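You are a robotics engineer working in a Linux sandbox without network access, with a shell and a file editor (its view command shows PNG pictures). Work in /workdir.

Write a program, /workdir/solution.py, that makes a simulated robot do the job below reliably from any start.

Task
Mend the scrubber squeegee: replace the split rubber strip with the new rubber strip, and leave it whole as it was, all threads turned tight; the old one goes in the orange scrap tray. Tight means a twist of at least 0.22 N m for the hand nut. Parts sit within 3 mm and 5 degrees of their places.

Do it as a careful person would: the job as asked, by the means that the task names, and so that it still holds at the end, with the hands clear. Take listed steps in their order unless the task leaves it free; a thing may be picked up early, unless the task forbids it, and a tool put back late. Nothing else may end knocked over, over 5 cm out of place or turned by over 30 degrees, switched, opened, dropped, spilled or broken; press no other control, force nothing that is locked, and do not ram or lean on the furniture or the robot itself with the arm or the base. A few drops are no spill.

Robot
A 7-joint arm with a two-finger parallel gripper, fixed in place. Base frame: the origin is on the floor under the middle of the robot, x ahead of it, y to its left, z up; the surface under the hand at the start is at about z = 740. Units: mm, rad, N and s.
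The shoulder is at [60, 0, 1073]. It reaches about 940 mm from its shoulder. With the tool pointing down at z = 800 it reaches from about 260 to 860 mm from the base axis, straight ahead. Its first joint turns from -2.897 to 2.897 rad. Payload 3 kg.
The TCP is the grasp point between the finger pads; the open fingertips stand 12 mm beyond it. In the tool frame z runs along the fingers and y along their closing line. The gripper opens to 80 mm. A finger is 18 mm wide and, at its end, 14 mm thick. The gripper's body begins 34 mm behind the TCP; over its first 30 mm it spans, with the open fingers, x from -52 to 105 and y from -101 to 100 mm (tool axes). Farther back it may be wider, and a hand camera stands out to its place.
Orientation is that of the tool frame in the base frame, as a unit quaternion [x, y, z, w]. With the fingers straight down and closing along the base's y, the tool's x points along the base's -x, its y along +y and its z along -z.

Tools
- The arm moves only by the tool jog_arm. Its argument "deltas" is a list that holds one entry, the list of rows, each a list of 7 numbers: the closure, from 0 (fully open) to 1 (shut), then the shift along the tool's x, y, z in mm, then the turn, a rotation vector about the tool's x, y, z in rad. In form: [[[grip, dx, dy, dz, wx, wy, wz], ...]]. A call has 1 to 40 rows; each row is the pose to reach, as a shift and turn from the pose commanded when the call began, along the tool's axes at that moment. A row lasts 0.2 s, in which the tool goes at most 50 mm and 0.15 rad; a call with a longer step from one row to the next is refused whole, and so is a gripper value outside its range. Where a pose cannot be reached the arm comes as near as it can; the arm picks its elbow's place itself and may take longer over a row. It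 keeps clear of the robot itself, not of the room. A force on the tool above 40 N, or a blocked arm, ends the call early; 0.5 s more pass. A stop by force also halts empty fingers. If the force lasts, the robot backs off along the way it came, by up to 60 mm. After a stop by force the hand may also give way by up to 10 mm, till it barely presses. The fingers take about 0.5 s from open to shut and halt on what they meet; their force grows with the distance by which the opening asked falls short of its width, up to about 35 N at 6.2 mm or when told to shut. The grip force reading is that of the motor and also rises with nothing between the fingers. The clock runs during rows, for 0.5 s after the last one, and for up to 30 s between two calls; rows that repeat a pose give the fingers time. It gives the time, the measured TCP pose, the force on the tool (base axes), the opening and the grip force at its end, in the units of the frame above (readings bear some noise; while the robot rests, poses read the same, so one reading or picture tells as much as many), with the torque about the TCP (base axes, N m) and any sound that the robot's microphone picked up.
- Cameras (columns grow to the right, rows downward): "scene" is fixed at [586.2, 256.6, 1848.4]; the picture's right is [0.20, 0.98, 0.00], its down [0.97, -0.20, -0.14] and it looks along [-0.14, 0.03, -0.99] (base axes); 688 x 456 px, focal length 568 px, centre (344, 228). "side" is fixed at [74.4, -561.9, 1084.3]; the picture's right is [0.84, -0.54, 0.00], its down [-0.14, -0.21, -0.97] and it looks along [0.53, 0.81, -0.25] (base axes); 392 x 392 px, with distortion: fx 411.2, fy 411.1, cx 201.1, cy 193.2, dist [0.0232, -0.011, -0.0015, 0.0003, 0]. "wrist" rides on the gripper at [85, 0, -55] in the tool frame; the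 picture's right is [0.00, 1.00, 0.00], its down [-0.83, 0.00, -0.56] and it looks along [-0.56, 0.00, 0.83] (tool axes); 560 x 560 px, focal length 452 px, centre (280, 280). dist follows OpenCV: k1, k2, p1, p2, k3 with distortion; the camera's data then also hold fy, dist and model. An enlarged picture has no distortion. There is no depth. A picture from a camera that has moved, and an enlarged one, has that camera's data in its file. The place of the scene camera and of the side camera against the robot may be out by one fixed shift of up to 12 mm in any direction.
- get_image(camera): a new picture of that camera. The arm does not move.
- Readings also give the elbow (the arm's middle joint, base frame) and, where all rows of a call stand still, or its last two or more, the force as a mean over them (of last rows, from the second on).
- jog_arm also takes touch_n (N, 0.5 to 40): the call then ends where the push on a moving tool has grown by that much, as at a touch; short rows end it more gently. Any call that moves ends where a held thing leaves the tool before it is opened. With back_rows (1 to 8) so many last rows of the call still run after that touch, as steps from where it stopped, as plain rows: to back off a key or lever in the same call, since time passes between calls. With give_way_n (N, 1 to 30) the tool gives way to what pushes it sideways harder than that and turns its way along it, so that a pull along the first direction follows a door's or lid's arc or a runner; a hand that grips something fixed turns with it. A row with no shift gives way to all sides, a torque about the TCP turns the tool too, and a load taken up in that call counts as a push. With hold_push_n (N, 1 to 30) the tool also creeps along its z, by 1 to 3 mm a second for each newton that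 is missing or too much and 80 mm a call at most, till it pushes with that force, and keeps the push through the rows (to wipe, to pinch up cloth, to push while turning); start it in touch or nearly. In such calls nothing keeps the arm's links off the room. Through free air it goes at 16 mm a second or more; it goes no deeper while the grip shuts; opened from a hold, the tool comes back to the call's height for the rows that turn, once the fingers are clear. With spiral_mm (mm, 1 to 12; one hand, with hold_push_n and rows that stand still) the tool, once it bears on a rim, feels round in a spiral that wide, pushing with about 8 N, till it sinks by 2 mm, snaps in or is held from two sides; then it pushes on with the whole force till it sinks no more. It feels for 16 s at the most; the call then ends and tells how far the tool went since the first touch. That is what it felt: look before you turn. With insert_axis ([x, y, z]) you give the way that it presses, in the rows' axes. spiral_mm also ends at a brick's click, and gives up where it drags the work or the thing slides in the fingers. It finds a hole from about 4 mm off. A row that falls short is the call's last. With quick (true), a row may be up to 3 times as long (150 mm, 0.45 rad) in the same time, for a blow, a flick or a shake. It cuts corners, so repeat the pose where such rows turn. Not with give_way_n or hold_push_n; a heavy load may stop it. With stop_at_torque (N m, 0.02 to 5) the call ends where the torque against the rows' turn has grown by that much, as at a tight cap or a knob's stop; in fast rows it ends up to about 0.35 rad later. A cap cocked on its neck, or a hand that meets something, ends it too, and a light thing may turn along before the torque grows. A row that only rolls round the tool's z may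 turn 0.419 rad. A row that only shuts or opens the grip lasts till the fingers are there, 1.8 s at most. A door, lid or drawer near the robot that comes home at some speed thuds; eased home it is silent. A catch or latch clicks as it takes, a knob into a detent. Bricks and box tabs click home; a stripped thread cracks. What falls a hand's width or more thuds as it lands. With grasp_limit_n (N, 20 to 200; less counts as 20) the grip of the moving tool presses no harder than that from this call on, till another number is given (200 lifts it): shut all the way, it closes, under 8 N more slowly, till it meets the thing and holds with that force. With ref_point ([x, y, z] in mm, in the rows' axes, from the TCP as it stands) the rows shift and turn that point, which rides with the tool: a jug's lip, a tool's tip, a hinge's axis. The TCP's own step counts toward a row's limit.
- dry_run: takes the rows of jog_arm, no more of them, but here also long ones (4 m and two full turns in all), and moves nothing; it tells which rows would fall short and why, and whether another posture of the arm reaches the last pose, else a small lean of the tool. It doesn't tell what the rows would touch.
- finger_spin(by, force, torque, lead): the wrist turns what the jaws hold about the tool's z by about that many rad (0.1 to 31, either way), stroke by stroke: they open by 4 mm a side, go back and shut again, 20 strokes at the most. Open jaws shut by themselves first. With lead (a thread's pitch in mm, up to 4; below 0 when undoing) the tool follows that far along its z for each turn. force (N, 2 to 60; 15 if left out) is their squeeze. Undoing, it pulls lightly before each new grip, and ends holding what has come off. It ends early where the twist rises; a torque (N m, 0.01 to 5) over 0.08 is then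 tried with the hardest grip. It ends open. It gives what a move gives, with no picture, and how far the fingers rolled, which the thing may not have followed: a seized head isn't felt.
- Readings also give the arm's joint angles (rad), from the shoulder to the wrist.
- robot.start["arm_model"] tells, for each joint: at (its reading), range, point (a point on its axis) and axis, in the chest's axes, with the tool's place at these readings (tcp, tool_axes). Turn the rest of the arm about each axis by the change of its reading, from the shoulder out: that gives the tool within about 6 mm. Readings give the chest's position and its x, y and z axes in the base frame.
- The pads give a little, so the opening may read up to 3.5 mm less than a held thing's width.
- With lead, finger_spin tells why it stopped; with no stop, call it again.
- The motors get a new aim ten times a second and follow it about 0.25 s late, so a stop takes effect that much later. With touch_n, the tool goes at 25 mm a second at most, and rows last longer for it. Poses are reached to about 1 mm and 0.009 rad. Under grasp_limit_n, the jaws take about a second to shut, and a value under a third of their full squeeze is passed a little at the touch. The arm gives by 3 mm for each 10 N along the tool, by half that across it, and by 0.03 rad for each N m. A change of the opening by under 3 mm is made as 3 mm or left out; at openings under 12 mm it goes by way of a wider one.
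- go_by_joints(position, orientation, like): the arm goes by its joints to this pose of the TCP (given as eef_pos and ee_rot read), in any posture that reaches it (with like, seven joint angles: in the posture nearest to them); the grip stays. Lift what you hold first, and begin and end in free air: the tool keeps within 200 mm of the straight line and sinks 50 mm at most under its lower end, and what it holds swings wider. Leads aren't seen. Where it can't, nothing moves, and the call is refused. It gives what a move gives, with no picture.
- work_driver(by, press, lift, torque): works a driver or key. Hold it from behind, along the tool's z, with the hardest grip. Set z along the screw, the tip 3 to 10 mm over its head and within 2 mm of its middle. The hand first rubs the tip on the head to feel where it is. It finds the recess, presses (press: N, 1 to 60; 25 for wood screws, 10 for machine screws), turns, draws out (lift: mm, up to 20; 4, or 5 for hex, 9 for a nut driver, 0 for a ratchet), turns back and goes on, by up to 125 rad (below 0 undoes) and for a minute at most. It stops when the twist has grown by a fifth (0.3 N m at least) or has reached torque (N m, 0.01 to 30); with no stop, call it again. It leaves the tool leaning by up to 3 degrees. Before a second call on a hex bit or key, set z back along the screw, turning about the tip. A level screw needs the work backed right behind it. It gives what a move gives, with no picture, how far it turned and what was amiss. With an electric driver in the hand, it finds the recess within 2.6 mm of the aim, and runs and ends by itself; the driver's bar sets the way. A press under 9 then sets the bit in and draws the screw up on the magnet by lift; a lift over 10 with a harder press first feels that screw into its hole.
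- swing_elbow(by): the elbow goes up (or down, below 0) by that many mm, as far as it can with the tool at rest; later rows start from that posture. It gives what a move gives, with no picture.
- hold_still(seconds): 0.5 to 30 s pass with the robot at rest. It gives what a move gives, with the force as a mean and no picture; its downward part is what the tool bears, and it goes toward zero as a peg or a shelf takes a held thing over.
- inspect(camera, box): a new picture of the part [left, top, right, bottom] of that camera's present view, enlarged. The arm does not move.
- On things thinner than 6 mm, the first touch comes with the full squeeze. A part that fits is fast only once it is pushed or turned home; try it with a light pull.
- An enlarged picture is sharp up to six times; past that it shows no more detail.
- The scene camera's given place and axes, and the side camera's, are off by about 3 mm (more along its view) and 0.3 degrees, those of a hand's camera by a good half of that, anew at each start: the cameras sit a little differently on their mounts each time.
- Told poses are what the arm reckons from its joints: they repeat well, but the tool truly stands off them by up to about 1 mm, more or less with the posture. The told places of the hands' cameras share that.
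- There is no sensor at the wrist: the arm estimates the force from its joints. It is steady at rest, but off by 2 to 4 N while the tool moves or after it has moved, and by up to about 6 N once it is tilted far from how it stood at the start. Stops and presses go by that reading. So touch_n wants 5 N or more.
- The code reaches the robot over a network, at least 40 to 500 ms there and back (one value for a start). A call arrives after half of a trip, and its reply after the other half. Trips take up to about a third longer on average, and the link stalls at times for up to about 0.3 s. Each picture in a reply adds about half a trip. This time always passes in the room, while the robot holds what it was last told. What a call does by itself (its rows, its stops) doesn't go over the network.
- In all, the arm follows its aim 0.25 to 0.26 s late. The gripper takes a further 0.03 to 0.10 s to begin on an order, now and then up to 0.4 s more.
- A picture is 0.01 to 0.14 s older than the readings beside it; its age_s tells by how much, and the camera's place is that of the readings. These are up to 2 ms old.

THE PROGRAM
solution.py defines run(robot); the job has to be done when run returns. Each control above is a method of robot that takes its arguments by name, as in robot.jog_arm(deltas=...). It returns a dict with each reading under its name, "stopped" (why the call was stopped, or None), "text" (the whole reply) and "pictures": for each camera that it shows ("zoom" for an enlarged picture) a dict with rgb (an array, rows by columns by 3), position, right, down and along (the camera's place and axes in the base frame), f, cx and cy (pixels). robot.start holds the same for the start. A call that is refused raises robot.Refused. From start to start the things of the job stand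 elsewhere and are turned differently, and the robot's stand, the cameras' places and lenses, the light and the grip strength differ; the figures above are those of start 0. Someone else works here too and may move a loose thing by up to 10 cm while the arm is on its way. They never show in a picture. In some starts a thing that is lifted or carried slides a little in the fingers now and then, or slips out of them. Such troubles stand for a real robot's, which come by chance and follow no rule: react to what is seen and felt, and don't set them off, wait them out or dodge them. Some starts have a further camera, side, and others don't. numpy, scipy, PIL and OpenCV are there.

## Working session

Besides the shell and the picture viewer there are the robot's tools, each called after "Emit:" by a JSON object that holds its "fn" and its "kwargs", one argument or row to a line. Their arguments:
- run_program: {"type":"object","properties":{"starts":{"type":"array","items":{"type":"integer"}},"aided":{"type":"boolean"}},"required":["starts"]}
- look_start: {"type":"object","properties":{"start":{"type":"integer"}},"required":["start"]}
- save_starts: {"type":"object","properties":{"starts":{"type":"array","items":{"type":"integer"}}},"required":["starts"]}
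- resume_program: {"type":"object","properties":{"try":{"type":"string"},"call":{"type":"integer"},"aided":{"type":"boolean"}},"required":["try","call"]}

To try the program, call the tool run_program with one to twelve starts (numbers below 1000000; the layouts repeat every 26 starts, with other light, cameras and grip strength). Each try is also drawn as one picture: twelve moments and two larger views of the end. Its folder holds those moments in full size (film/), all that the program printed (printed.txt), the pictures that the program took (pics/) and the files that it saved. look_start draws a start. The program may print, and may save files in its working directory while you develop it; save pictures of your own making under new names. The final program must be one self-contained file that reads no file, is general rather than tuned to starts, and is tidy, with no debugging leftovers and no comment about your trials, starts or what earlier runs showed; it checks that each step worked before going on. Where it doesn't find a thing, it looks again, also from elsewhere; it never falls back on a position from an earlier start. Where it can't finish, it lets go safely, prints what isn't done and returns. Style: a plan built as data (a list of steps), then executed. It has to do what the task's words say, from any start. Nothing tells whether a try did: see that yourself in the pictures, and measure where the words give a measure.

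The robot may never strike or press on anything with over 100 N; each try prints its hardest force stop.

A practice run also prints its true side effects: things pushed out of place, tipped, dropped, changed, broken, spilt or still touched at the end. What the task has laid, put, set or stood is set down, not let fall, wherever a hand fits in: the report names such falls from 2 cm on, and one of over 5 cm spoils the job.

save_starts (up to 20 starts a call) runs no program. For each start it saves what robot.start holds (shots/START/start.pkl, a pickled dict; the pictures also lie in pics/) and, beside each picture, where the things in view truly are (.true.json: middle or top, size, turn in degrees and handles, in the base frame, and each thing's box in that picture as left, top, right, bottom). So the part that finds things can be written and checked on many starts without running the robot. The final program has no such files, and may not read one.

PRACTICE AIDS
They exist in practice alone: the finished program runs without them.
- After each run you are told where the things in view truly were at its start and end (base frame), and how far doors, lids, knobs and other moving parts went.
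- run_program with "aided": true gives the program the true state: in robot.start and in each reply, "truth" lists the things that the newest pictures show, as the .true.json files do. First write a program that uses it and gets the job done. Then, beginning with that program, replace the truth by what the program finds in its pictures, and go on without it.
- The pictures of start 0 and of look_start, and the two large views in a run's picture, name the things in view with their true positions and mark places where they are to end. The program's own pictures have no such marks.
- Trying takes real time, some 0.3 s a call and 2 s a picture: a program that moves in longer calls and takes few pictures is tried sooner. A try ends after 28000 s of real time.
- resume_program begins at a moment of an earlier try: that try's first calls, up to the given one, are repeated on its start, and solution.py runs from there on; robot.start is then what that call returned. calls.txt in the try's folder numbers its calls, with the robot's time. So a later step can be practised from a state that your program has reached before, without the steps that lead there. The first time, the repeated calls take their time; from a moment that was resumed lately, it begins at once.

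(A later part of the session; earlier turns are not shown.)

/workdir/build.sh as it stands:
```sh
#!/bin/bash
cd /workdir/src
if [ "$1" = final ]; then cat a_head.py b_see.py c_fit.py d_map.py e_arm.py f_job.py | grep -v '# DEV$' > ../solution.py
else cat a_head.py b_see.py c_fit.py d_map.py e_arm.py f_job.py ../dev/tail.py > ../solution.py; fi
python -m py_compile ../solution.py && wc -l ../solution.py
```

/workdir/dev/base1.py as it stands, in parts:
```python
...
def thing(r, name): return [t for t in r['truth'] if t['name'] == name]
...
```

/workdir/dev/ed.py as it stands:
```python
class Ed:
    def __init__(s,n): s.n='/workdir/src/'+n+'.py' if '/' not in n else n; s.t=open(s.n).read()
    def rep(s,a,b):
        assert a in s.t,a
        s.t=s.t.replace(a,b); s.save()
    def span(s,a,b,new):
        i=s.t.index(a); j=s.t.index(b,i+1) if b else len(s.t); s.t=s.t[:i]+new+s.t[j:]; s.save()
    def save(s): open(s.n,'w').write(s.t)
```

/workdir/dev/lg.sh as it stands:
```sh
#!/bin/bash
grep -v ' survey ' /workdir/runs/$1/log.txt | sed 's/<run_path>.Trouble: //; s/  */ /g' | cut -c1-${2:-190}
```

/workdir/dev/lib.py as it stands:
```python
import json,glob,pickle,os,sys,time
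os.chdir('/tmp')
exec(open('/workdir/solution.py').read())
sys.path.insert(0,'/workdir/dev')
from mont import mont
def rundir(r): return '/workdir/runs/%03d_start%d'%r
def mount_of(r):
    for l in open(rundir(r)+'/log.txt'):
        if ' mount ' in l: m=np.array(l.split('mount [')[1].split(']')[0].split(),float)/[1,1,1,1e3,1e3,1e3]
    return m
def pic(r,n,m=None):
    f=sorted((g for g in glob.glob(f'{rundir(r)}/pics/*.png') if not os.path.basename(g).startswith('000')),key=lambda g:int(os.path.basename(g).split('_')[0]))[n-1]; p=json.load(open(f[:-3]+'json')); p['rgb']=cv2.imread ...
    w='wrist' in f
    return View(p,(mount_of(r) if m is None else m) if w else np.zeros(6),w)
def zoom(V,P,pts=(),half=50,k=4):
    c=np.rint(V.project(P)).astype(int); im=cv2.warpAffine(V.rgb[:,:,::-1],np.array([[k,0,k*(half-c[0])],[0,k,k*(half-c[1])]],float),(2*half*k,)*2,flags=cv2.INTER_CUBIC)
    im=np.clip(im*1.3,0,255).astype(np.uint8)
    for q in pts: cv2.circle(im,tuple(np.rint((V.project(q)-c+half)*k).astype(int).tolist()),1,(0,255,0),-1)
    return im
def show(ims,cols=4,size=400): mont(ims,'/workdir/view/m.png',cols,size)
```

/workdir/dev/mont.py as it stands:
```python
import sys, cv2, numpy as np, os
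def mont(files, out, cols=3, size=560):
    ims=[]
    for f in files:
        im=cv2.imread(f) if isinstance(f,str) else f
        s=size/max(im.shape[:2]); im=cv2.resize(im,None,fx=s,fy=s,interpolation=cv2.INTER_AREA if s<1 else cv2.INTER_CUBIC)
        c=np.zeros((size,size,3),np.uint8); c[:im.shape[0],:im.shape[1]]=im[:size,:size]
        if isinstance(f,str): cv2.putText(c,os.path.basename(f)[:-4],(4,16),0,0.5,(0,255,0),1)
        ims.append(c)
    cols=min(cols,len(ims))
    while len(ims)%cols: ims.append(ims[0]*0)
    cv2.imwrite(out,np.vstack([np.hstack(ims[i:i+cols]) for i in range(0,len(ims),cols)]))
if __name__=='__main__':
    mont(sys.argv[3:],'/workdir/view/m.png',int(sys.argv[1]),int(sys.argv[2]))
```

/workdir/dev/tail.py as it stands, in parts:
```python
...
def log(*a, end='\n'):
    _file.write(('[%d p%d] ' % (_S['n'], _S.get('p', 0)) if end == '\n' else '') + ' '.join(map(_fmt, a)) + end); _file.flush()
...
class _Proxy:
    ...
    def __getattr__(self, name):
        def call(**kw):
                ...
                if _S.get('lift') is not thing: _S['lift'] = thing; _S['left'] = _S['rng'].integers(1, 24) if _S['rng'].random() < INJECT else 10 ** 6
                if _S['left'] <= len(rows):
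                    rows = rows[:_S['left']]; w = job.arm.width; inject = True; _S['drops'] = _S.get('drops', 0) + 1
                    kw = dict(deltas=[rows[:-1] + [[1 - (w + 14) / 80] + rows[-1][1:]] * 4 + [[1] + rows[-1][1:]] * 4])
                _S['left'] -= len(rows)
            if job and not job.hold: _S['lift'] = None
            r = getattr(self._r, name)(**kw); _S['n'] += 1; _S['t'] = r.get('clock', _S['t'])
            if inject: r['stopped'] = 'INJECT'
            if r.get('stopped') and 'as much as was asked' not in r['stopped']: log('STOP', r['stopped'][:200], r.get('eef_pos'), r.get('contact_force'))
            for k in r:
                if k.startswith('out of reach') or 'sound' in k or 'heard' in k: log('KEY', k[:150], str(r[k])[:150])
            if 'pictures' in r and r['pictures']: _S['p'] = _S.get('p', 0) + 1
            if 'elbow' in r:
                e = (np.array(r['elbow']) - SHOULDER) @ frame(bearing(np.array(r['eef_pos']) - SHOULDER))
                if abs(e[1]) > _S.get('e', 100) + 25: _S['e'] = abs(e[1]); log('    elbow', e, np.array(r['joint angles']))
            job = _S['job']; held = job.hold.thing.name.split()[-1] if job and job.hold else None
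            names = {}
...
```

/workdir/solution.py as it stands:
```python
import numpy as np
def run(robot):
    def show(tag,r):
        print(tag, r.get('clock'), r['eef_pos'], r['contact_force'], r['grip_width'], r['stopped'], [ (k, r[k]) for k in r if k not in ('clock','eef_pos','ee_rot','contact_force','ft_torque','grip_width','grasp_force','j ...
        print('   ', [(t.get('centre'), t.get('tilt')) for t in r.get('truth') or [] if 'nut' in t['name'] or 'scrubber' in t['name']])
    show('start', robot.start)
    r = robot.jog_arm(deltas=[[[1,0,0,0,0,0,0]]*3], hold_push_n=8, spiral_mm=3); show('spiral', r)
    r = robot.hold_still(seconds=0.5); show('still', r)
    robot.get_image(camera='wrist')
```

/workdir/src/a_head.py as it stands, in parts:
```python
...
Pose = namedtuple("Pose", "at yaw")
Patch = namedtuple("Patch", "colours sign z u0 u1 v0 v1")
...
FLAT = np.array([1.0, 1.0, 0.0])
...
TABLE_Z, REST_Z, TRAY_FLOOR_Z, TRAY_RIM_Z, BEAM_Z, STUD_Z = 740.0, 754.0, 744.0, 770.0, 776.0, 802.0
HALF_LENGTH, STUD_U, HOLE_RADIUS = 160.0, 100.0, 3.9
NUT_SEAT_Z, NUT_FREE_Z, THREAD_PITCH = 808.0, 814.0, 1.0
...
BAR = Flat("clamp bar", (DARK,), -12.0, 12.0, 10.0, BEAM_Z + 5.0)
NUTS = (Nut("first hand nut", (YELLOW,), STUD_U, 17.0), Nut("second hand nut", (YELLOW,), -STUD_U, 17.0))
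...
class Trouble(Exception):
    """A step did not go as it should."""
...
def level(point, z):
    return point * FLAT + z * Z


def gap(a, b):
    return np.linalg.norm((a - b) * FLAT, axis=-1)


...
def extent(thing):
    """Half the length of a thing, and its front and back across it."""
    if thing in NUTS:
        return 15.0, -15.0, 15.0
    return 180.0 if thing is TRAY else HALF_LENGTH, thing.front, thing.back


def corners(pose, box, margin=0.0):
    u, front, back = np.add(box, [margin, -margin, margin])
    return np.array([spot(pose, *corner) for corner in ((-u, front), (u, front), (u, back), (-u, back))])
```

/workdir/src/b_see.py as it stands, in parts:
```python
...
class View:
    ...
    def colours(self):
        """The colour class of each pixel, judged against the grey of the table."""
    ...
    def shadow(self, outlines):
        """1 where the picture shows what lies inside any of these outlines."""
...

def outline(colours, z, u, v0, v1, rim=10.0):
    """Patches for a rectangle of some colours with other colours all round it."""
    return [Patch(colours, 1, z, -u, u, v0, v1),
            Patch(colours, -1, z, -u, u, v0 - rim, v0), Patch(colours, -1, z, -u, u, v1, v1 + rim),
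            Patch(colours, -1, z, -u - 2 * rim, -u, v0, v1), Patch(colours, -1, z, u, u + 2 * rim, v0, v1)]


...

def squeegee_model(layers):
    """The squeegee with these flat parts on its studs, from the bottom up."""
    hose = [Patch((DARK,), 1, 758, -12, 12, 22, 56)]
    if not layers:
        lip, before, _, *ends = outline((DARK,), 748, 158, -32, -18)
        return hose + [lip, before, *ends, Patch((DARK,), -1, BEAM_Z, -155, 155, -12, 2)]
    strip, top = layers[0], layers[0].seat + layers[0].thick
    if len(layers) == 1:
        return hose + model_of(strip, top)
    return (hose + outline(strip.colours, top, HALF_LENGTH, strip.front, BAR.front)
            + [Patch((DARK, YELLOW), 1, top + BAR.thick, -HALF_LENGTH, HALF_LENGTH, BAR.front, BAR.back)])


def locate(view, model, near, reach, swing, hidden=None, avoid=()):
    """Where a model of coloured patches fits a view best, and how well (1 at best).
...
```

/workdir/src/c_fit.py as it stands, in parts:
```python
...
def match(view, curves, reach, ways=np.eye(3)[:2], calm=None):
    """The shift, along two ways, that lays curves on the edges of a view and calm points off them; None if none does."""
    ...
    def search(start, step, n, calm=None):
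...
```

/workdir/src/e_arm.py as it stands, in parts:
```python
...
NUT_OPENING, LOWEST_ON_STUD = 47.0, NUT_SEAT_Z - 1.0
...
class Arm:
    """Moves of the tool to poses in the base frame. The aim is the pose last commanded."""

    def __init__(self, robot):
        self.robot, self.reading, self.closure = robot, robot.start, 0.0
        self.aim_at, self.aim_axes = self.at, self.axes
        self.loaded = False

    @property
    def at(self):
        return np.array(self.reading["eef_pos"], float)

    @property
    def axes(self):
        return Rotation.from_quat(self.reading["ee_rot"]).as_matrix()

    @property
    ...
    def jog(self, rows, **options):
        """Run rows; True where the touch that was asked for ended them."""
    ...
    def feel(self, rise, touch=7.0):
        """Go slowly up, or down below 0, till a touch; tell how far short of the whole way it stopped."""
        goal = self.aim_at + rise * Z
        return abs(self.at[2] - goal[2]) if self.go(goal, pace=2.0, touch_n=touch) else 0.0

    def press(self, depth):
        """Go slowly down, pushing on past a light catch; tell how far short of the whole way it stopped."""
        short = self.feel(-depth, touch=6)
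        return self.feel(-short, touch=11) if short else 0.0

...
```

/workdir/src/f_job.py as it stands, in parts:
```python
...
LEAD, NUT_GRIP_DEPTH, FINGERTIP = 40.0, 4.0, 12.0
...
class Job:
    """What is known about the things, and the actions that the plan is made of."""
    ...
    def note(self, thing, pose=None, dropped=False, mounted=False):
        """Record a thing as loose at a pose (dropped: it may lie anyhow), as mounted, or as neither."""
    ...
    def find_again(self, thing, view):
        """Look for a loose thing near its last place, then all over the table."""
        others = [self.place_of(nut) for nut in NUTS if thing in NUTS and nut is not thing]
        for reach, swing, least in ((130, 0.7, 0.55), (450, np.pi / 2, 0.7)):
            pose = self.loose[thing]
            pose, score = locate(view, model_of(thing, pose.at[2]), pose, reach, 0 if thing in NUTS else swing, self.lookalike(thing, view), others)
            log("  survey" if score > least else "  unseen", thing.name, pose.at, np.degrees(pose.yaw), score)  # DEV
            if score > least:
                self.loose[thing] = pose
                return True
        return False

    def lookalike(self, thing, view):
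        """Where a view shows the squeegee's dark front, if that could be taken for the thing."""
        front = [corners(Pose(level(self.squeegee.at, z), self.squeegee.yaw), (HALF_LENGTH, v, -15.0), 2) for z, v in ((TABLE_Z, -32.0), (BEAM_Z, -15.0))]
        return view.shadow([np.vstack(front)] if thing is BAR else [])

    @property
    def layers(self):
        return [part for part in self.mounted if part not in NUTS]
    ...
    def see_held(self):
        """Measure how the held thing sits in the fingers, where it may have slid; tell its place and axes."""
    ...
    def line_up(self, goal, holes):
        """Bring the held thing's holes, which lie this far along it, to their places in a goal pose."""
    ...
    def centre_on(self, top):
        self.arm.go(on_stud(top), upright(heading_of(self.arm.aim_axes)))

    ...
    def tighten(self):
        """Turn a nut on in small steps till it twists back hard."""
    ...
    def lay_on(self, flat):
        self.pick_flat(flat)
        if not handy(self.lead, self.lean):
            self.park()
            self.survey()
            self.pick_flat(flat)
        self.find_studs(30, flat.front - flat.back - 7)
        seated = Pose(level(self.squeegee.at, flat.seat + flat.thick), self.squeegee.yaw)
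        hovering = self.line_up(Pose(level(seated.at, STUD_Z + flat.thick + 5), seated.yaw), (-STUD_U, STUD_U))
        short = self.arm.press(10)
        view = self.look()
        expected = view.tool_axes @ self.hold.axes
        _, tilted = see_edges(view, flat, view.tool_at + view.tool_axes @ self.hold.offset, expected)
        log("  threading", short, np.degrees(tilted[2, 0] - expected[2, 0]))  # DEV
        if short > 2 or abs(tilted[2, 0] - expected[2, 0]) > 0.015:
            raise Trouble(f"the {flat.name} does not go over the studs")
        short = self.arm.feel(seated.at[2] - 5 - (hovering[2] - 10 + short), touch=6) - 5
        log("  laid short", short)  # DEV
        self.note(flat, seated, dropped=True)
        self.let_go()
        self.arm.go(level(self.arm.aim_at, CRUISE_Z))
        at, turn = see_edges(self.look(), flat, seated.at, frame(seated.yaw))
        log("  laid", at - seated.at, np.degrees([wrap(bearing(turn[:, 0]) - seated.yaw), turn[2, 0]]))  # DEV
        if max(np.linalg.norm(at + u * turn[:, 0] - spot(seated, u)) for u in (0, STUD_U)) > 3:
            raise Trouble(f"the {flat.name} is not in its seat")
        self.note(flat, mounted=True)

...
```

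View /workdir/view/m.png

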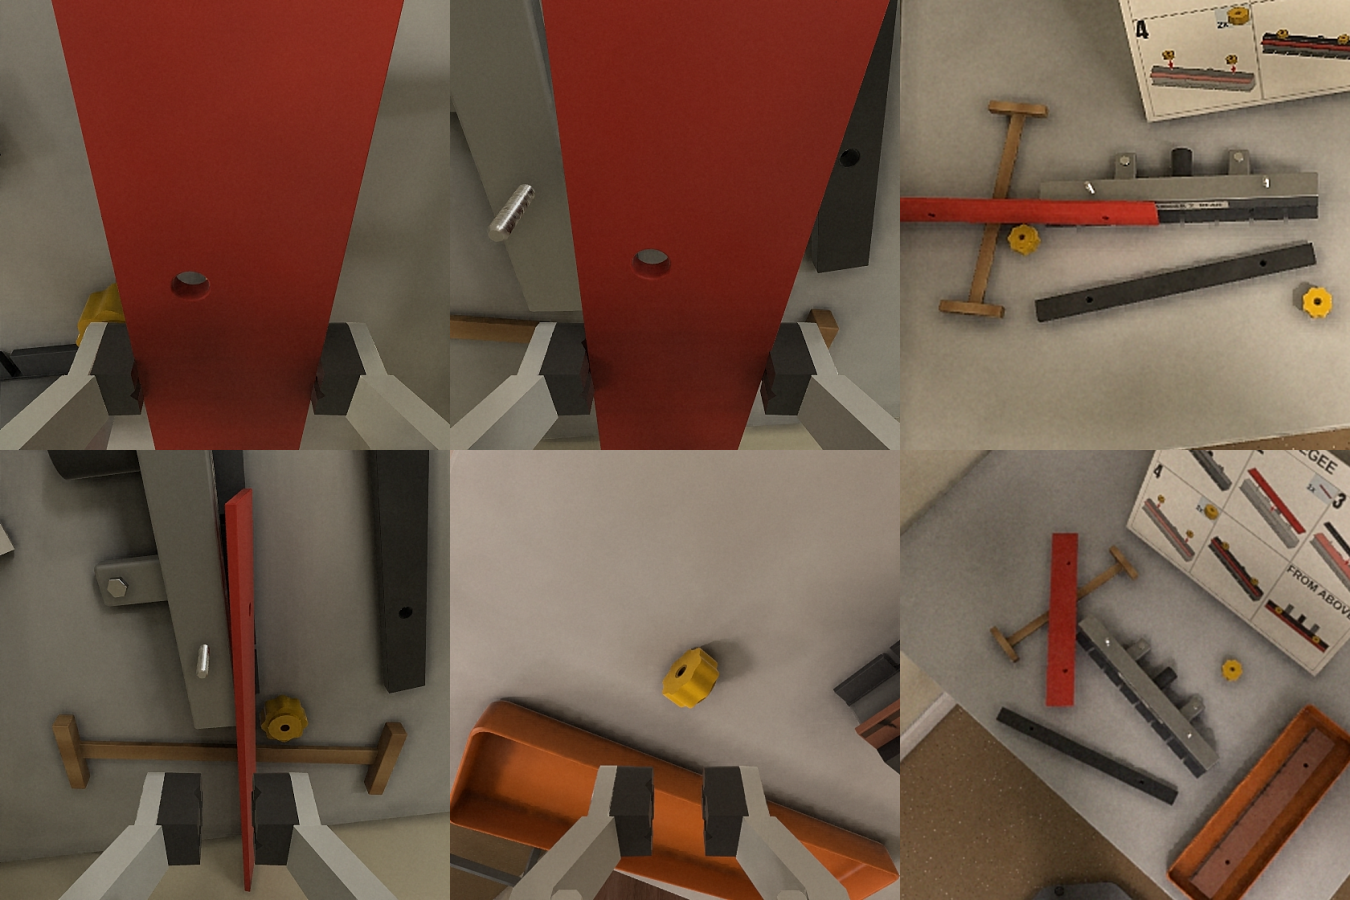

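```bash
cd /workdir/src; PYTHONPATH=../dev python - <<'E'
from ed import Ed
j=Ed('f_job'); e=Ed('e_arm')
e.rep('''if stopped and "touch_n" not in options:''','''if stopped and not options:''')
e.rep('''"""Run rows; True where the touch that was asked for ended them."""''','''"""Run rows; True where they ended early by feel, as the options ask for."""''')
e.rep('''    def open(self, width):''','''    def feel_round(self):
        """Feel for a hole in a small spiral, and push in."""
        self.jog([[self.closure, 0, 0, 0, 0, 0, 0]] * 3, hold_push_n=9, spiral_mm=4)

    def open(self, width):''')
j.span('''        for nudge in (0.0, 1.0, -1.0):''','''    def tighten(self):''','''        hovering = self.line_up(Pose(stud + (nut.thick + 4) * Z, heading), (0.0,))
        arm.press(hovering[2] - NUT_FREE_Z + 1)
        top, _ = self.see_held()
        log("  nut short", top - level(stud, NUT_FREE_Z))  # DEV
        if top[2] > NUT_FREE_Z + 1.7:
            arm.feel_round()
            top, _ = self.see_held()
            log("  nut short spiral", top - level(stud, NUT_FREE_Z))  # DEV
        if top[2] > NUT_FREE_Z + 2.5 or gap(top, stud) > 5:
            raise Trouble("the nut does not go onto its stud")
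        self.note(nut, mounted=True)
        self.hold = None
        arm.open(NUT_OPENING)
        self.centre_on(level(stud, NUT_FREE_Z))
        return level(stud, NUT_FREE_Z)

''')
j.rep('''        elif nut in self.loose:
            self.note(nut, Pose(top, heading), dropped=bool(top[2] > TABLE_Z + nut.thick + 2.5))
''','''        elif nut in self.loose:
            raised = bool(top[2] > TABLE_Z + nut.thick + 2.5)
            top[2] = top[2] if raised else TABLE_Z + nut.thick
            self.note(nut, Pose(top, heading), dropped=raised)
''')
j.span('''        self.mounted = [part for part in self.mounted if part is not thing]''','''    # ------------------------------------------------------------ looking''','''        if pose and not dropped and thing not in self.dropped:
            self.homes[thing] = pose
        self.mounted = [part for part in self.mounted if part is not thing] + [thing] * mounted
        self.dropped = self.dropped - {thing} | set([thing] * dropped)
        self.loose.pop(thing, None)
        if pose:
            self.loose[thing] = pose

''')
j.rep("home = self.homes.pop(self.hold.thing, None)","home = self.homes.get(self.hold.thing)")
j.rep("TABLE_Z + FINGERTIP + 0.7 + 0.15","TABLE_Z + FINGERTIP + 1.1 + 0.15")
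j.rep("ATTEMPTS = 8","ATTEMPTS = 10")
E
cd ..; sed -i 's/^INJECT, SEED = .*/INJECT, SEED = 0.0, 0/' dev/tail.py; sed -i "s/'as much as was asked' not in r\['stopped'\]/'as much as was asked' not in r['stopped']/" dev/tail.py; ./build.sh
```

```text
1407 ../solution.py
```

Emit:
{"fn": "run_program", "kwargs": {
  "starts": [5,15,18,19,20,21,23,10],
  "aided": true
}}

```text
start 5: the program ran to its end; ended at 819 s after 519 calls; force stops 0; side effects: none; picture: runs/026_start5/film.png
truly, at the start (base frame, mm): scrubber squeegee middle [163.0, 515.0, 771.0], turned -58.0 degrees; new rubber strip middle [-11.0, 771.0, 756.0], turned -148.0 degrees; clamp bar middle [151.0, 507.0, 786.0], turned -58.0 degrees; hand nut middle [99.0, 593.0, 799.0], turned -58.0 degrees; hand nut middle [204.0, 422.0, 799.0], turned -58.0 degrees; split rubber strip middle [145.0, 504.0, 778.0], turned -58.0 degrees; orange scrap tray top [425.0, 305.0, 744.0], turned -46.0 degrees
truly, at the end (base frame, mm): scrubber squeegee middle [157.0, 516.0, 771.0], turned -60.0 degrees; new rubber strip middle [138.0, 506.0, 778.0], turned -59.0 degrees; clamp bar middle [145.0, 510.0, 786.0], turned -60.0 degrees; hand nut middle [94.0, 595.0, 799.0], turned 123.0 degrees; hand nut middle [195.0, 422.0, 799.0], turned 104.0 degrees; split rubber strip middle [425.0, 307.0, 746.0], turned -136.0 degrees; orange scrap tray top [425.0, 305.0, 744.0], turned -46.0 degrees; scrap tray middle [425.0, 305.0, 755.0], turned -46.0 degrees
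The squeegee is mended.

start 15: the program ran to its end; ended at 883 s after 503 calls; force stops 0; side effects: none; picture: runs/026_start15/film.png
truly, at the start (base frame, mm): scrubber squeegee middle [206.0, 555.0, 771.0], turned -54.0 degrees; new rubber strip middle [64.0, 717.0, 756.0], turned -147.0 degrees; clamp bar middle [195.0, 546.0, 786.0], turned -54.0 degrees; hand nut middle [136.0, 627.0, 799.0], turned -54.0 degrees; hand nut middle [254.0, 466.0, 799.0], turned -54.0 degrees; split rubber strip middle [189.0, 542.0, 778.0], turned -54.0 degrees; orange scrap tray top [366.0, 344.0, 744.0], turned -45.0 degrees; strip rest middle [64.0, 717.0, 747.0], turned -147.0 degrees
truly, at the end (base frame, mm): scrubber squeegee middle [208.0, 548.0, 771.0], turned -55.0 degrees; new rubber strip middle [190.0, 536.0, 778.0], turned -54.0 degrees; clamp bar middle [197.0, 540.0, 786.0], turned -54.0 degrees; hand nut middle [139.0, 621.0, 799.0], turned 111.0 degrees; hand nut middle [254.0, 458.0, 799.0], turned 104.0 degrees; split rubber strip middle [367.0, 343.0, 746.0], turned -135.0 degrees; orange scrap tray top [367.0, 344.0, 744.0], turned -45.0 degrees; scrap tray middle [367.0, 344.0, 755.0], turned -45.0 degrees
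The squeegee is mended.

start 18: the program ran to its end; ended at 844 s after 543 calls; force stops 0; side effects: none; picture: runs/026_start18/film.png
truly, at the start (base frame, mm): scrubber squeegee middle [530.0, -235.0, 771.0], turned -136.0 degrees; new rubber strip middle [743.0, -9.0, 756.0], turned 134.0 degrees; clamp bar middle [520.0, -225.0, 786.0], turned -136.0 degrees; hand nut middle [592.0, -155.0, 799.0], turned -136.0 degrees; hand nut middle [448.0, -294.0, 799.0], turned -136.0 degrees; split rubber strip middle [515.0, -219.0, 778.0], turned -136.0 degrees; orange scrap tray top [281.0, -441.0, 744.0], turned -125.0 degrees; squeegee leaflet middle [688.0, -371.0, 873.0], turned -137.0 degrees
truly, at the end (base frame, mm): scrubber squeegee middle [525.0, -234.0, 771.0], turned -137.0 degrees; new rubber strip middle [509.0, -219.0, 778.0], turned -137.0 degrees; clamp bar middle [515.0, -225.0, 786.0], turned -136.0 degrees; hand nut middle [588.0, -156.0, 799.0], turned 23.0 degrees; hand nut middle [443.0, -293.0, 799.0], turned 52.0 degrees; split rubber strip middle [280.0, -441.0, 746.0], turned 144.0 degrees; orange scrap tray top [281.0, -442.0, 744.0], turned -125.0 degrees
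lay the clamp bar on the studs: the edges of the clamp bar are not where they should be
The squeegee is mended.

start 19: the program ran to its end; ended at 784 s after 508 calls; force stops 0; side effects: none; picture: runs/026_start19/film.png
truly, at the start (base frame, mm): scrubber squeegee middle [601.0, 329.0, 771.0], turned -95.0 degrees; new rubber strip middle [605.0, 547.0, 756.0], turned 168.0 degrees; clamp bar middle [588.0, 331.0, 786.0], turned -95.0 degrees; hand nut middle [597.0, 430.0, 799.0], turned -95.0 degrees; hand nut middle [578.0, 231.0, 799.0], turned -95.0 degrees; split rubber strip middle [580.0, 332.0, 778.0], turned -95.0 degrees; orange scrap tray top [529.0, -169.0, 744.0], turned -88.0 degrees; scrap tray middle [529.0, -169.0, 755.0], turned -88.0 degrees; squeegee leaflet middle [798.0, 160.0, 873.0], turned -87.0 degrees
truly, at the end (base frame, mm): scrubber squeegee middle [604.0, 332.0, 771.0], turned -95.0 degrees; new rubber strip middle [583.0, 334.0, 778.0], turned -95.0 degrees; clamp bar middle [590.0, 333.0, 786.0], turned -95.0 degrees; hand nut middle [598.0, 432.0, 799.0], turned -102.0 degrees; hand nut middle [581.0, 233.0, 799.0], turned -113.0 degrees; split rubber strip middle [531.0, -169.0, 746.0], turned -179.0 degrees; orange scrap tray top [529.0, -169.0, 744.0], turned -88.0 degrees; scrap tray middle [529.0, -169.0, 755.0], turned -88.0 degrees
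take off the second hand nut: the part slipped out of the fingers
The squeegee is mended.

start 20: the program ran to its end; ended at 901 s after 529 calls; force stops 0; side effects: none; picture: runs/026_start20/film.png
truly, at the start (base frame, mm): scrubber squeegee middle [520.0, -144.0, 771.0], turned -143.0 degrees; new rubber strip middle [837.0, 68.0, 756.0], turned 127.0 degrees; clamp bar middle [512.0, -133.0, 786.0], turned -143.0 degrees; hand nut middle [592.0, -73.0, 799.0], turned -143.0 degrees; hand nut middle [432.0, -193.0, 799.0], turned -143.0 degrees; split rubber strip middle [507.0, -127.0, 778.0], turned -143.0 degrees; orange scrap tray top [421.0, -498.0, 744.0], turned -126.0 degrees
truly, at the end (base frame, mm): scrubber squeegee middle [519.0, -146.0, 771.0], turned -144.0 degrees; new rubber strip middle [505.0, -128.0, 778.0], turned -144.0 degrees; clamp bar middle [510.0, -134.0, 786.0], turned -144.0 degrees; hand nut middle [591.0, -75.0, 799.0], turned 31.0 degrees; hand nut middle [429.0, -193.0, 799.0], turned -163.0 degrees; split rubber strip middle [422.0, -498.0, 746.0], turned 144.0 degrees; orange scrap tray top [422.0, -499.0, 744.0], turned -126.0 degrees; scrap tray middle [422.0, -499.0, 755.0], turned -126.0 degrees
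The squeegee is mended.

start 21: the program ran to its end; ended at 862 s after 544 calls; force stops 0; side effects: none; picture: runs/026_start21/film.png
truly, at the start (base frame, mm): scrubber squeegee middle [516.0, 242.0, 771.0], turned -98.0 degrees; new rubber strip middle [546.0, 550.0, 756.0], turned 172.0 degrees; clamp bar middle [502.0, 244.0, 786.0], turned -98.0 degrees; hand nut middle [516.0, 343.0, 799.0], turned -98.0 degrees; hand nut middle [488.0, 145.0, 799.0], turned -98.0 degrees; split rubber strip middle [495.0, 245.0, 778.0], turned -98.0 degrees; orange scrap tray top [571.0, -147.0, 744.0], turned -82.0 degrees; strip rest middle [546.0, 550.0, 747.0], turned 172.0 degrees
truly, at the end (base frame, mm): scrubber squeegee middle [512.0, 233.0, 771.0], turned -100.0 degrees; new rubber strip middle [491.0, 236.0, 778.0], turned -100.0 degrees; clamp bar middle [498.0, 235.0, 786.0], turned -100.0 degrees; hand nut middle [516.0, 334.0, 799.0], turned -120.0 degrees; hand nut middle [482.0, 137.0, 799.0], turned -123.0 degrees; split rubber strip middle [572.0, -147.0, 746.0], turned -172.0 degrees; orange scrap tray top [571.0, -147.0, 744.0], turned -82.0 degrees; scrap tray middle [571.0, -147.0, 755.0], turned -82.0 degrees
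The squeegee is mended.

start 23: the program ran to its end; ended at 937 s after 542 calls; force stops 0; side effects: none; picture: runs/026_start23/film.png
truly, at the start (base frame, mm): scrubber squeegee middle [231.0, 592.0, 771.0], turned -45.0 degrees; new rubber strip middle [2.0, 801.0, 756.0], turned -135.0 degrees; clamp bar middle [221.0, 582.0, 786.0], turned -45.0 degrees; hand nut middle [150.0, 652.0, 799.0], turned -45.0 degrees; hand nut middle [292.0, 511.0, 799.0], turned -45.0 degrees; split rubber strip middle [216.0, 577.0, 778.0], turned -45.0 degrees; orange scrap tray top [467.0, 381.0, 744.0], turned -55.0 degrees; squeegee leaflet middle [375.0, 776.0, 873.0], turned -34.0 degrees
truly, at the end (base frame, mm): scrubber squeegee middle [228.0, 590.0, 771.0], turned -46.0 degrees; new rubber strip middle [212.0, 575.0, 778.0], turned -46.0 degrees; clamp bar middle [218.0, 580.0, 786.0], turned -46.0 degrees; hand nut middle [149.0, 652.0, 799.0], turned -64.0 degrees; hand nut middle [287.0, 508.0, 799.0], turned 95.0 degrees; split rubber strip middle [469.0, 377.0, 746.0], turned -146.0 degrees; orange scrap tray top [469.0, 379.0, 744.0], turned -55.0 degrees; scrap tray middle [469.0, 379.0, 755.0], turned -55.0 degrees
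The squeegee is mended.

start 10: the program ran to its end; ended at 909 s after 532 calls; force stops 0; side effects: none; picture: runs/026_start10/film.png
truly, at the start (base frame, mm): scrubber squeegee middle [213.0, 650.0, 771.0], turned -52.0 degrees; new rubber strip middle [20.0, 781.0, 756.0], turned -147.0 degrees; clamp bar middle [202.0, 641.0, 786.0], turned -52.0 degrees; hand nut middle [141.0, 720.0, 799.0], turned -52.0 degrees; hand nut middle [264.0, 563.0, 799.0], turned -52.0 degrees; split rubber strip middle [196.0, 637.0, 778.0], turned -52.0 degrees; orange scrap tray top [507.0, 291.0, 744.0], turned -37.0 degrees
truly, at the end (base frame, mm): scrubber squeegee middle [208.0, 647.0, 771.0], turned -53.0 degrees; new rubber strip middle [190.0, 635.0, 778.0], turned -53.0 degrees; clamp bar middle [197.0, 639.0, 786.0], turned -53.0 degrees; hand nut middle [137.0, 718.0, 799.0], turned -62.0 degrees; hand nut middle [257.0, 559.0, 799.0], turned 110.0 degrees; split rubber strip middle [505.0, 293.0, 746.0], turned -127.0 degrees; orange scrap tray top [507.0, 291.0, 744.0], turned -37.0 degrees
The squeegee is mended.
```

```bash
cd /workdir; for d in runs/026*; do echo "${d#runs/}: $(grep -h 'nut short\|tight \|laid short' $d/log.txt | grep -v STEP | sed 's/^\[[0-9]* p[0-9]*\]//; s/  */ /g' | tr '\n' ';')"; done; dev/lg.sh 026_start18 200 | grep -B8 -A3 TROUBLE;  dev/lg.sh 026_start19 200 | grep -B4 -A7 TROUBLE
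```

```text
026_start10:  laid short 8.85; laid short 0.20; nut short [-0.06 -0.23 0.03]; tight -0.07 0.37; nut short [0.16 0.4 0.44]; tight -0.12 0.47;
026_start15:  laid short 18.92; laid short 1.10; nut short [-0.34 -0.26 -0.15]; tight -0.16 0.33; nut short [ 0.01 -0.05 0. ]; tight -0.11 0.33;
026_start18:  laid short 8.50; laid short -0.90; nut short [-0.47 0.2 -0.35]; tight -0.14 0.34; nut short [-0.87 0.21 -0.3 ]; tight -0.10 0.32;
026_start19:  laid short 0.84; laid short 0.49; nut short [-0.71 0.25 -0.23]; tight -0.03 0.32; nut short [-0.44 0.53 -0.26]; tight -0.03 0.30;
026_start20:  laid short 9.39; laid short 0.06; nut short [-0.23 -0.02 0.09]; tight 0.17 0.30; nut short [ 0.75 -0.96 0.24]; tight 0.18 0.33;
026_start21:  laid short 8.94; laid short -0.74; nut short [ 0.26 -0.06 -0.34]; tight 0.11 0.34; nut short [-0.33 0.45 0.13]; tight 0.13 0.43;
026_start23:  laid short 7.64; laid short -0.43; nut short [-0.52 -0.55 -0.12]; tight -0.16 0.38; nut short [ 0.06 0.11 -0.21]; tight -0.11 0.30;
026_start5:  laid short -0.31; laid short 0.65; nut short [-0.03 -1.05 -0.51]; tight 0.03 0.36; nut short [-0.16 -0.45 0. ]; tight 0.03 0.31;
[226 p47] miss 0.23 [[-0.19 -0.08 1.14] [-0.04 -0.23 -0.44]] 0.06
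[228 p48] threading 0.00 0.00
[229 p48] laid short 8.50
[230 p48] T new rubber strip [ 512. -219. 778. -136. 0.]
[233 p49] laid [ 0.11 -0.11 -0.79] [-0.01 -0.03]
[233 p49] STEP lay the clamp bar on the studs
[240 p51] near clamp bar [ 535.65 -240.84 750. ] -136.29 0.58
[240 p51] grip cost 0.00
[243 p52] TROUBLE <run_path>.Unseen: the edges of the clamp bar are not where they should be < carry_out lay_on pick_flat find_flat see_edges match [ 0.7 10.79]
[250 p54] near clamp bar [ 461.47 -145.66 750. ] -136.06 0.82
[250 p54] grip cost 0.00
[253 p55] flat [ 462.12 -144.43 749.03] [-135.99 0.27] [52 52 52 52]
[130 p26] held second hand nut [ 0.24 -0.27 -4.52] [ 0.22 -0.06 -0. ]
[130 p26] park [426.31 396.05 755. ] -185.57 175.61
[131 p26] STOP stopped in row 25: the held thing left the tool; the commanded pose is now the measured one [426.9 396.3 839.8] [ 0.4 -0.9 -0.3]
[131 p26] T in hand hand nut [-9.72 2.31 90.83 0. ]
[131 p26] TROUBLE the part slipped out of the fingers < carry_out take_off_nut park set_down travel go jog match [ 1.39 11.84]
[132 p26] T hand nut [437. 398. 748. 115. 0.]
[143 p29] dropped nut [438.73 397.54 749.03] [-1. 0.03 8.1 ]
[145 p30] near second hand nut [439.73 397.54 756.03] 0.00 0.82
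[147 p31] nut [438.05 397.84 756.03] [437.73 397.65 757.44]
[147 p31] STEP take off the clamp bar
[157 p34] studs [[597.66 431.78 802. ] [578.98 232.5 802. ]] 200.15
[157 p34] grip cost 0.00
```

```bash
cd /workdir; grep 'clamp bar' runs/026_start18/log.txt | cut -c1-120; cat > /tmp/a.py <<'E'
exec(open('/workdir/dev/lib.py').read())
def raw(r,n): return pic(r,n).rgb[:,:,::-1].astype(np.uint8)
r=(26,18)
V=pic(r,50); ims=[zoom(V,np.array([480,-200,750.]),half=150,k=2)]
cl=V.colours(); V.rgb=np.array([[128,128,128],[255,0,0],[255,255,0],[255,128,0],[120,60,20],[0,0,0]],np.float32)[cl]/1.3; ims.append(zoom(V,np.array([480,-200,750.]),half=150,k=2)); ims.append(raw(r,51))
show(ims,3,450)
E
python /tmp/a.py
```

```text
[144 p27] STEP take off the clamp bar
[159 p30]     T in hand clamp bar [-41.54 0.34 7.31 0. ]
[160 p31]   held clamp bar [-41.52 -0. 3.47] [-0.01 -0.4 0.03]
[164 p32]   held clamp bar [-41.52 -0. 3.47] [ 0.01 -0.4 0.03]
[167 p32]     T clamp bar [ 463. -145. 745. -136. 0.]
[172 p33]   survey clamp bar [ 537.97 -239.93 750. ] -135.95 0.65
[204 p40]   survey clamp bar [ 461.75 -145.32 750. ] -135.61 0.68
[233 p49] STEP lay the clamp bar on the studs
[237 p50]   survey clamp bar [ 538.5 -240.89 750. ] -135.95 0.64
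[240 p51]   near clamp bar [ 535.65 -240.84 750. ] -136.29 0.58
[243 p52] TROUBLE <run_path>.Unseen: the edges of the clamp bar are not where they should be < carry_out lay_on pick_fla
[247 p53]   survey clamp bar [ 462.31 -144.85 750. ] -135.61 0.65
[250 p54]   near clamp bar [ 461.47 -145.66 750. ] -136.06 0.82
[258 p55]     T in hand clamp bar [-39.91 -0.48 8.23 0. ]
[259 p56]   held clamp bar [-40.41 -0.09 4.56] [0. 0.02 0.12]
[266 p59]   held clamp bar [-40.41 -0.07 4.63] [-0.06 0.08 0.11]
[268 p60]   held clamp bar [-40.41 -0.1 4.48] [-0.01 0.01 0.12]
[270 p61]   held clamp bar [-40.41 -0.08 4.36] [-0.02 -0.05 0.11]
[272 p62]   held clamp bar [-40.41 -0.06 4.27] [-0.04 -0.08 0.09]
[274 p63]   held clamp bar [-40.41 -0.04 4.29] [-0.02 -0.07 0.08]
[278 p64]     T clamp bar [ 517. -225. 786. -136. 0.]
```

View /workdir/view/m.png

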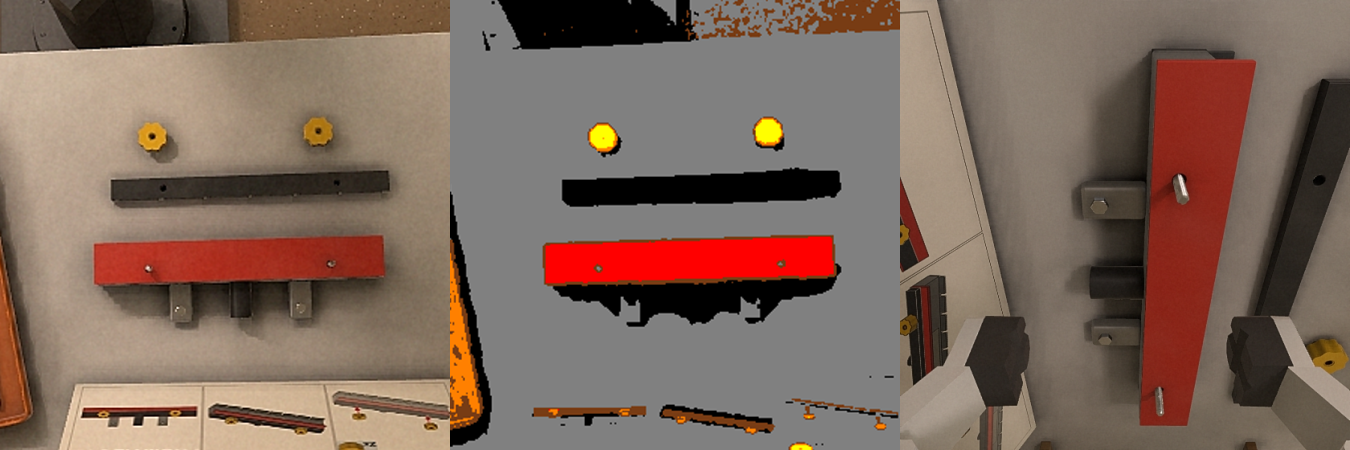

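```bash
cd /workdir/src; PYTHONPATH=../dev python - <<'E'
from ed import Ed
j=Ed('f_job'); b=Ed('b_see')
b.span('def outline(','def squeegee_model(','''def outline(colours, z, u, v0, v1, rim=10.0, blur=0.0):
    """Patches for a rectangle of some colours with other colours all round it, beyond a blur along its sides."""
    return [Patch(colours, 1, z, -u, u, v0, v1),
            Patch(colours, -1, z, -u, u, v0 - blur - rim, v0 - blur), Patch(colours, -1, z, -u, u, v1 + blur, v1 + blur + rim),
            Patch(colours, -1, z, -u - 2 * rim, -u, v0, v1), Patch(colours, -1, z, u, u + 2 * rim, v0, v1)]


def model_of(thing, top):
    """A loose thing with its top at some height. The bar's flanks and shadow are as dark as its top."""
    u, front, back = extent(thing)
    return outline(thing.colours, top - 6 if thing in NUTS else top, u, front, back, min((back - front) / 2, 20), 5.0 * (thing is BAR))


''')
j.rep("for reach, swing, least in ((130, 0.7, 0.55), (450, np.pi / 2, 0.7)):","for reach, swing, least in ((12, 0.05, 0.8), (130, 0.7, 0.55), (450, np.pi / 2, 0.7)):")
j.span('    def lookalike(','    @property','''    def lookalike(self, thing, view):
        """Where a view shows the squeegee's dark front or the shadow behind it, if they could be taken for the thing."""
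        back = -15.0 if thing in self.dropped else 45.0
        edges = [corners(Pose(level(self.squeegee.at, z), self.squeegee.yaw), (HALF_LENGTH, v, back), 2) for z, v in ((TABLE_Z, -32.0), (BEAM_Z, -15.0))]
        return view.shadow([np.vstack(edges)] if thing is BAR else [])

''')
j.rep("short = self.arm.feel(seated.at[2] - 5 - (hovering[2] - 10 + short), touch=6) - 5","short = self.arm.press(hovering[2] - 10 + short - seated.at[2] + 5) - 5")
E
cd ..; ./build.sh; cat > dev/t24.py <<'E'
exec(open('/workdir/dev/lib.py').read())
import re
class J: lookalike=Job.lookalike
rows=[]
for d in sorted(glob.glob('/workdir/runs/0*')):
    m=re.match(r'.*/(\d+)_start(\d+)',d); r=(int(m[1]),int(m[2]))
    if r[0]<17 or not os.path.exists(d+'/log.txt'): continue
    bar=None; sq=None; shift=np.zeros(3); step=''; done=set()
    for l in open(d+'/log.txt'):
        if 'STEP' in l: step=l.split('STEP')[1]
        m=re.search(r' mount .*\[\[(.*?)\] \[(.*?)\]\]$',l.strip())
        if m: shift=np.mean([np.array(x.split(),float) for x in m[0].split('[[')[-1].strip(']').split('] [')],0)*FLAT
        m=re.search(r'T clamp bar \[(.*?)\]',l)
        if m: bar=np.array(m[1].split(),float)
        m=re.search(r'p(\d+)\] +survey squeegee \[(.*?)\] (\S+)',l)
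        if m and bar is not None and bar[2]<750 and step not in done and ('lay the' in step):
            done.add(step); V=pic(r,int(m[1])); V.at=V.at+shift
            if V.on_hand: continue
            j=J(); j.squeegee=Pose(np.array(m[2].split(),float),np.radians(float(m[3]))); P=Pose(level(bar[:3],750),np.radians(bar[3])); out=[]
            for dr in (set(),{BAR}):
                j.dropped=dr; h=j.lookalike(BAR,V)
                p,s=locate(V,model_of(BAR,750),P,12,0.05,h)
                h2=np.maximum(h,V.shadow([corners(p,extent(BAR),8)]))
                q,s2=locate(V,model_of(BAR,750),P,130,0.7,h2); out+=[s,s2]
            rows.append([*r,gap(p.at,P.at),*out])
rows=np.array(rows); print(len(rows),rows[:,2:].min(0),rows[:,2:].max(0)); print(rows[np.argsort(rows[:,5]-rows[:,6])[:6]])
E
time python dev/t24.py
```

```text
1409 ../solution.py
67 [0.02 0.32 0.36 0.51 0.39] [9.  1.  0.6 1.  0.9]
[[17.    5.    9.    0.49  0.5   0.51  0.87]
 [20.   22.    3.65  0.32  0.6   0.54  0.9 ]
 [20.   25.    3.    0.32  0.52  0.58  0.86]
 [26.   23.    1.41  0.99  0.39  0.99  0.78]
 [26.   18.    2.24  0.98  0.4   0.98  0.75]
 [26.   18.    3.17  0.97  0.42  0.97  0.72]]
real	0m20.731s
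user	0m21.897s
sys	0m1.917s
```

```bash
cd /workdir; cat >> dev/t24.py <<'E'
print(np.percentile(rows[:,3],[0,5,10,25,50]))
ims=[]
for r in ((17,5),(20,22),(20,25)):
    ls=[l for l in open(rundir(r)+'/log.txt') if 'clamp bar' in l or 'survey squeegee' in l or 'STEP lay' in l]
    print(r); print(''.join(' '.join(l.split())[:90]+'\n' for l in ls[-9:]))
E
python dev/t24.py | tail -34
```

```text
[0.32 0.93 0.95 0.98 0.99]
(17, 5)
[301 p71] held clamp bar [-39.17 -0.04 3.17] [0.03 0.11 0.14]
[303 p72] held clamp bar [-39.16 -0.12 2.76] [-0.01 -0.08 0.18]
[305 p73] held clamp bar [-38.43 6.4 30.95] [ 0.38 13.42 -2.99]
[306 p73] T in hand clamp bar [-39.42 -0.74 7.63 13. ]
[307 p74] TROUBLE <run_path>.Trouble: the hole of the clamp bar is not where it should be 
[311 p75] TROUBLE <run_path>.Trouble: the hole of the clamp bar is not where it should be 
[314 p76] TROUBLE <run_path>.Trouble: the hole of the clamp bar is not where it should be 
[317 p77] TROUBLE <run_path>.Trouble: the hole of the clamp bar is not where it should be 
[320 p78] TROUBLE <run_path>.Trouble: the hole of the clamp bar is not where it should be 

(20, 22)
[306 p63] survey squeegee [ 676.56 -152.15 740. ] -117.03 0.77
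[333 p69] survey clamp bar [ 723.75 -193.03 750. ] -127.16 0.77
[333 p69] survey squeegee [ 676.56 -152.15 740. ] -117.03 0.77
[360 p75] survey clamp bar [ 723.75 -193.03 750. ] -127.16 0.77
[360 p75] survey squeegee [ 676.56 -152.15 740. ] -117.03 0.77
[387 p81] survey clamp bar [ 723.75 -193.03 750. ] -127.16 0.77
[387 p81] survey squeegee [ 677.45 -152.6 740. ] -117.03 0.76
[414 p87] survey clamp bar [ 723.75 -193.03 750. ] -126.82 0.77
[414 p87] survey squeegee [ 676.56 -152.15 740. ] -117.03 0.76

(20, 25)
[375 p83] held clamp bar [-40.87 0.07 2.75] [-0.07 -0.06 -0.04]
[377 p84] held clamp bar [-40.87 0.09 2.84] [-0.05 -0.01 -0.05]
[379 p85] held clamp bar [-40.87 0.06 2.71] [-0.1 -0.08 -0.03]
[383 p86] T clamp bar [200. 477. 786. -52. 0.]
[390 p88] survey squeegee [201.24 476.89 740. ] -51.31 0.91
[399 p91] survey squeegee [201.24 476.89 740. ] -51.31 0.91
[534 p106] survey squeegee [202.47 475.32 740. ] -52.00 0.89
[590 p124] T clamp bar [202. 475. 786. -53. 0.]
[691 p129] survey squeegee [201.41 473.39 740. ] -53.83 0.87
```

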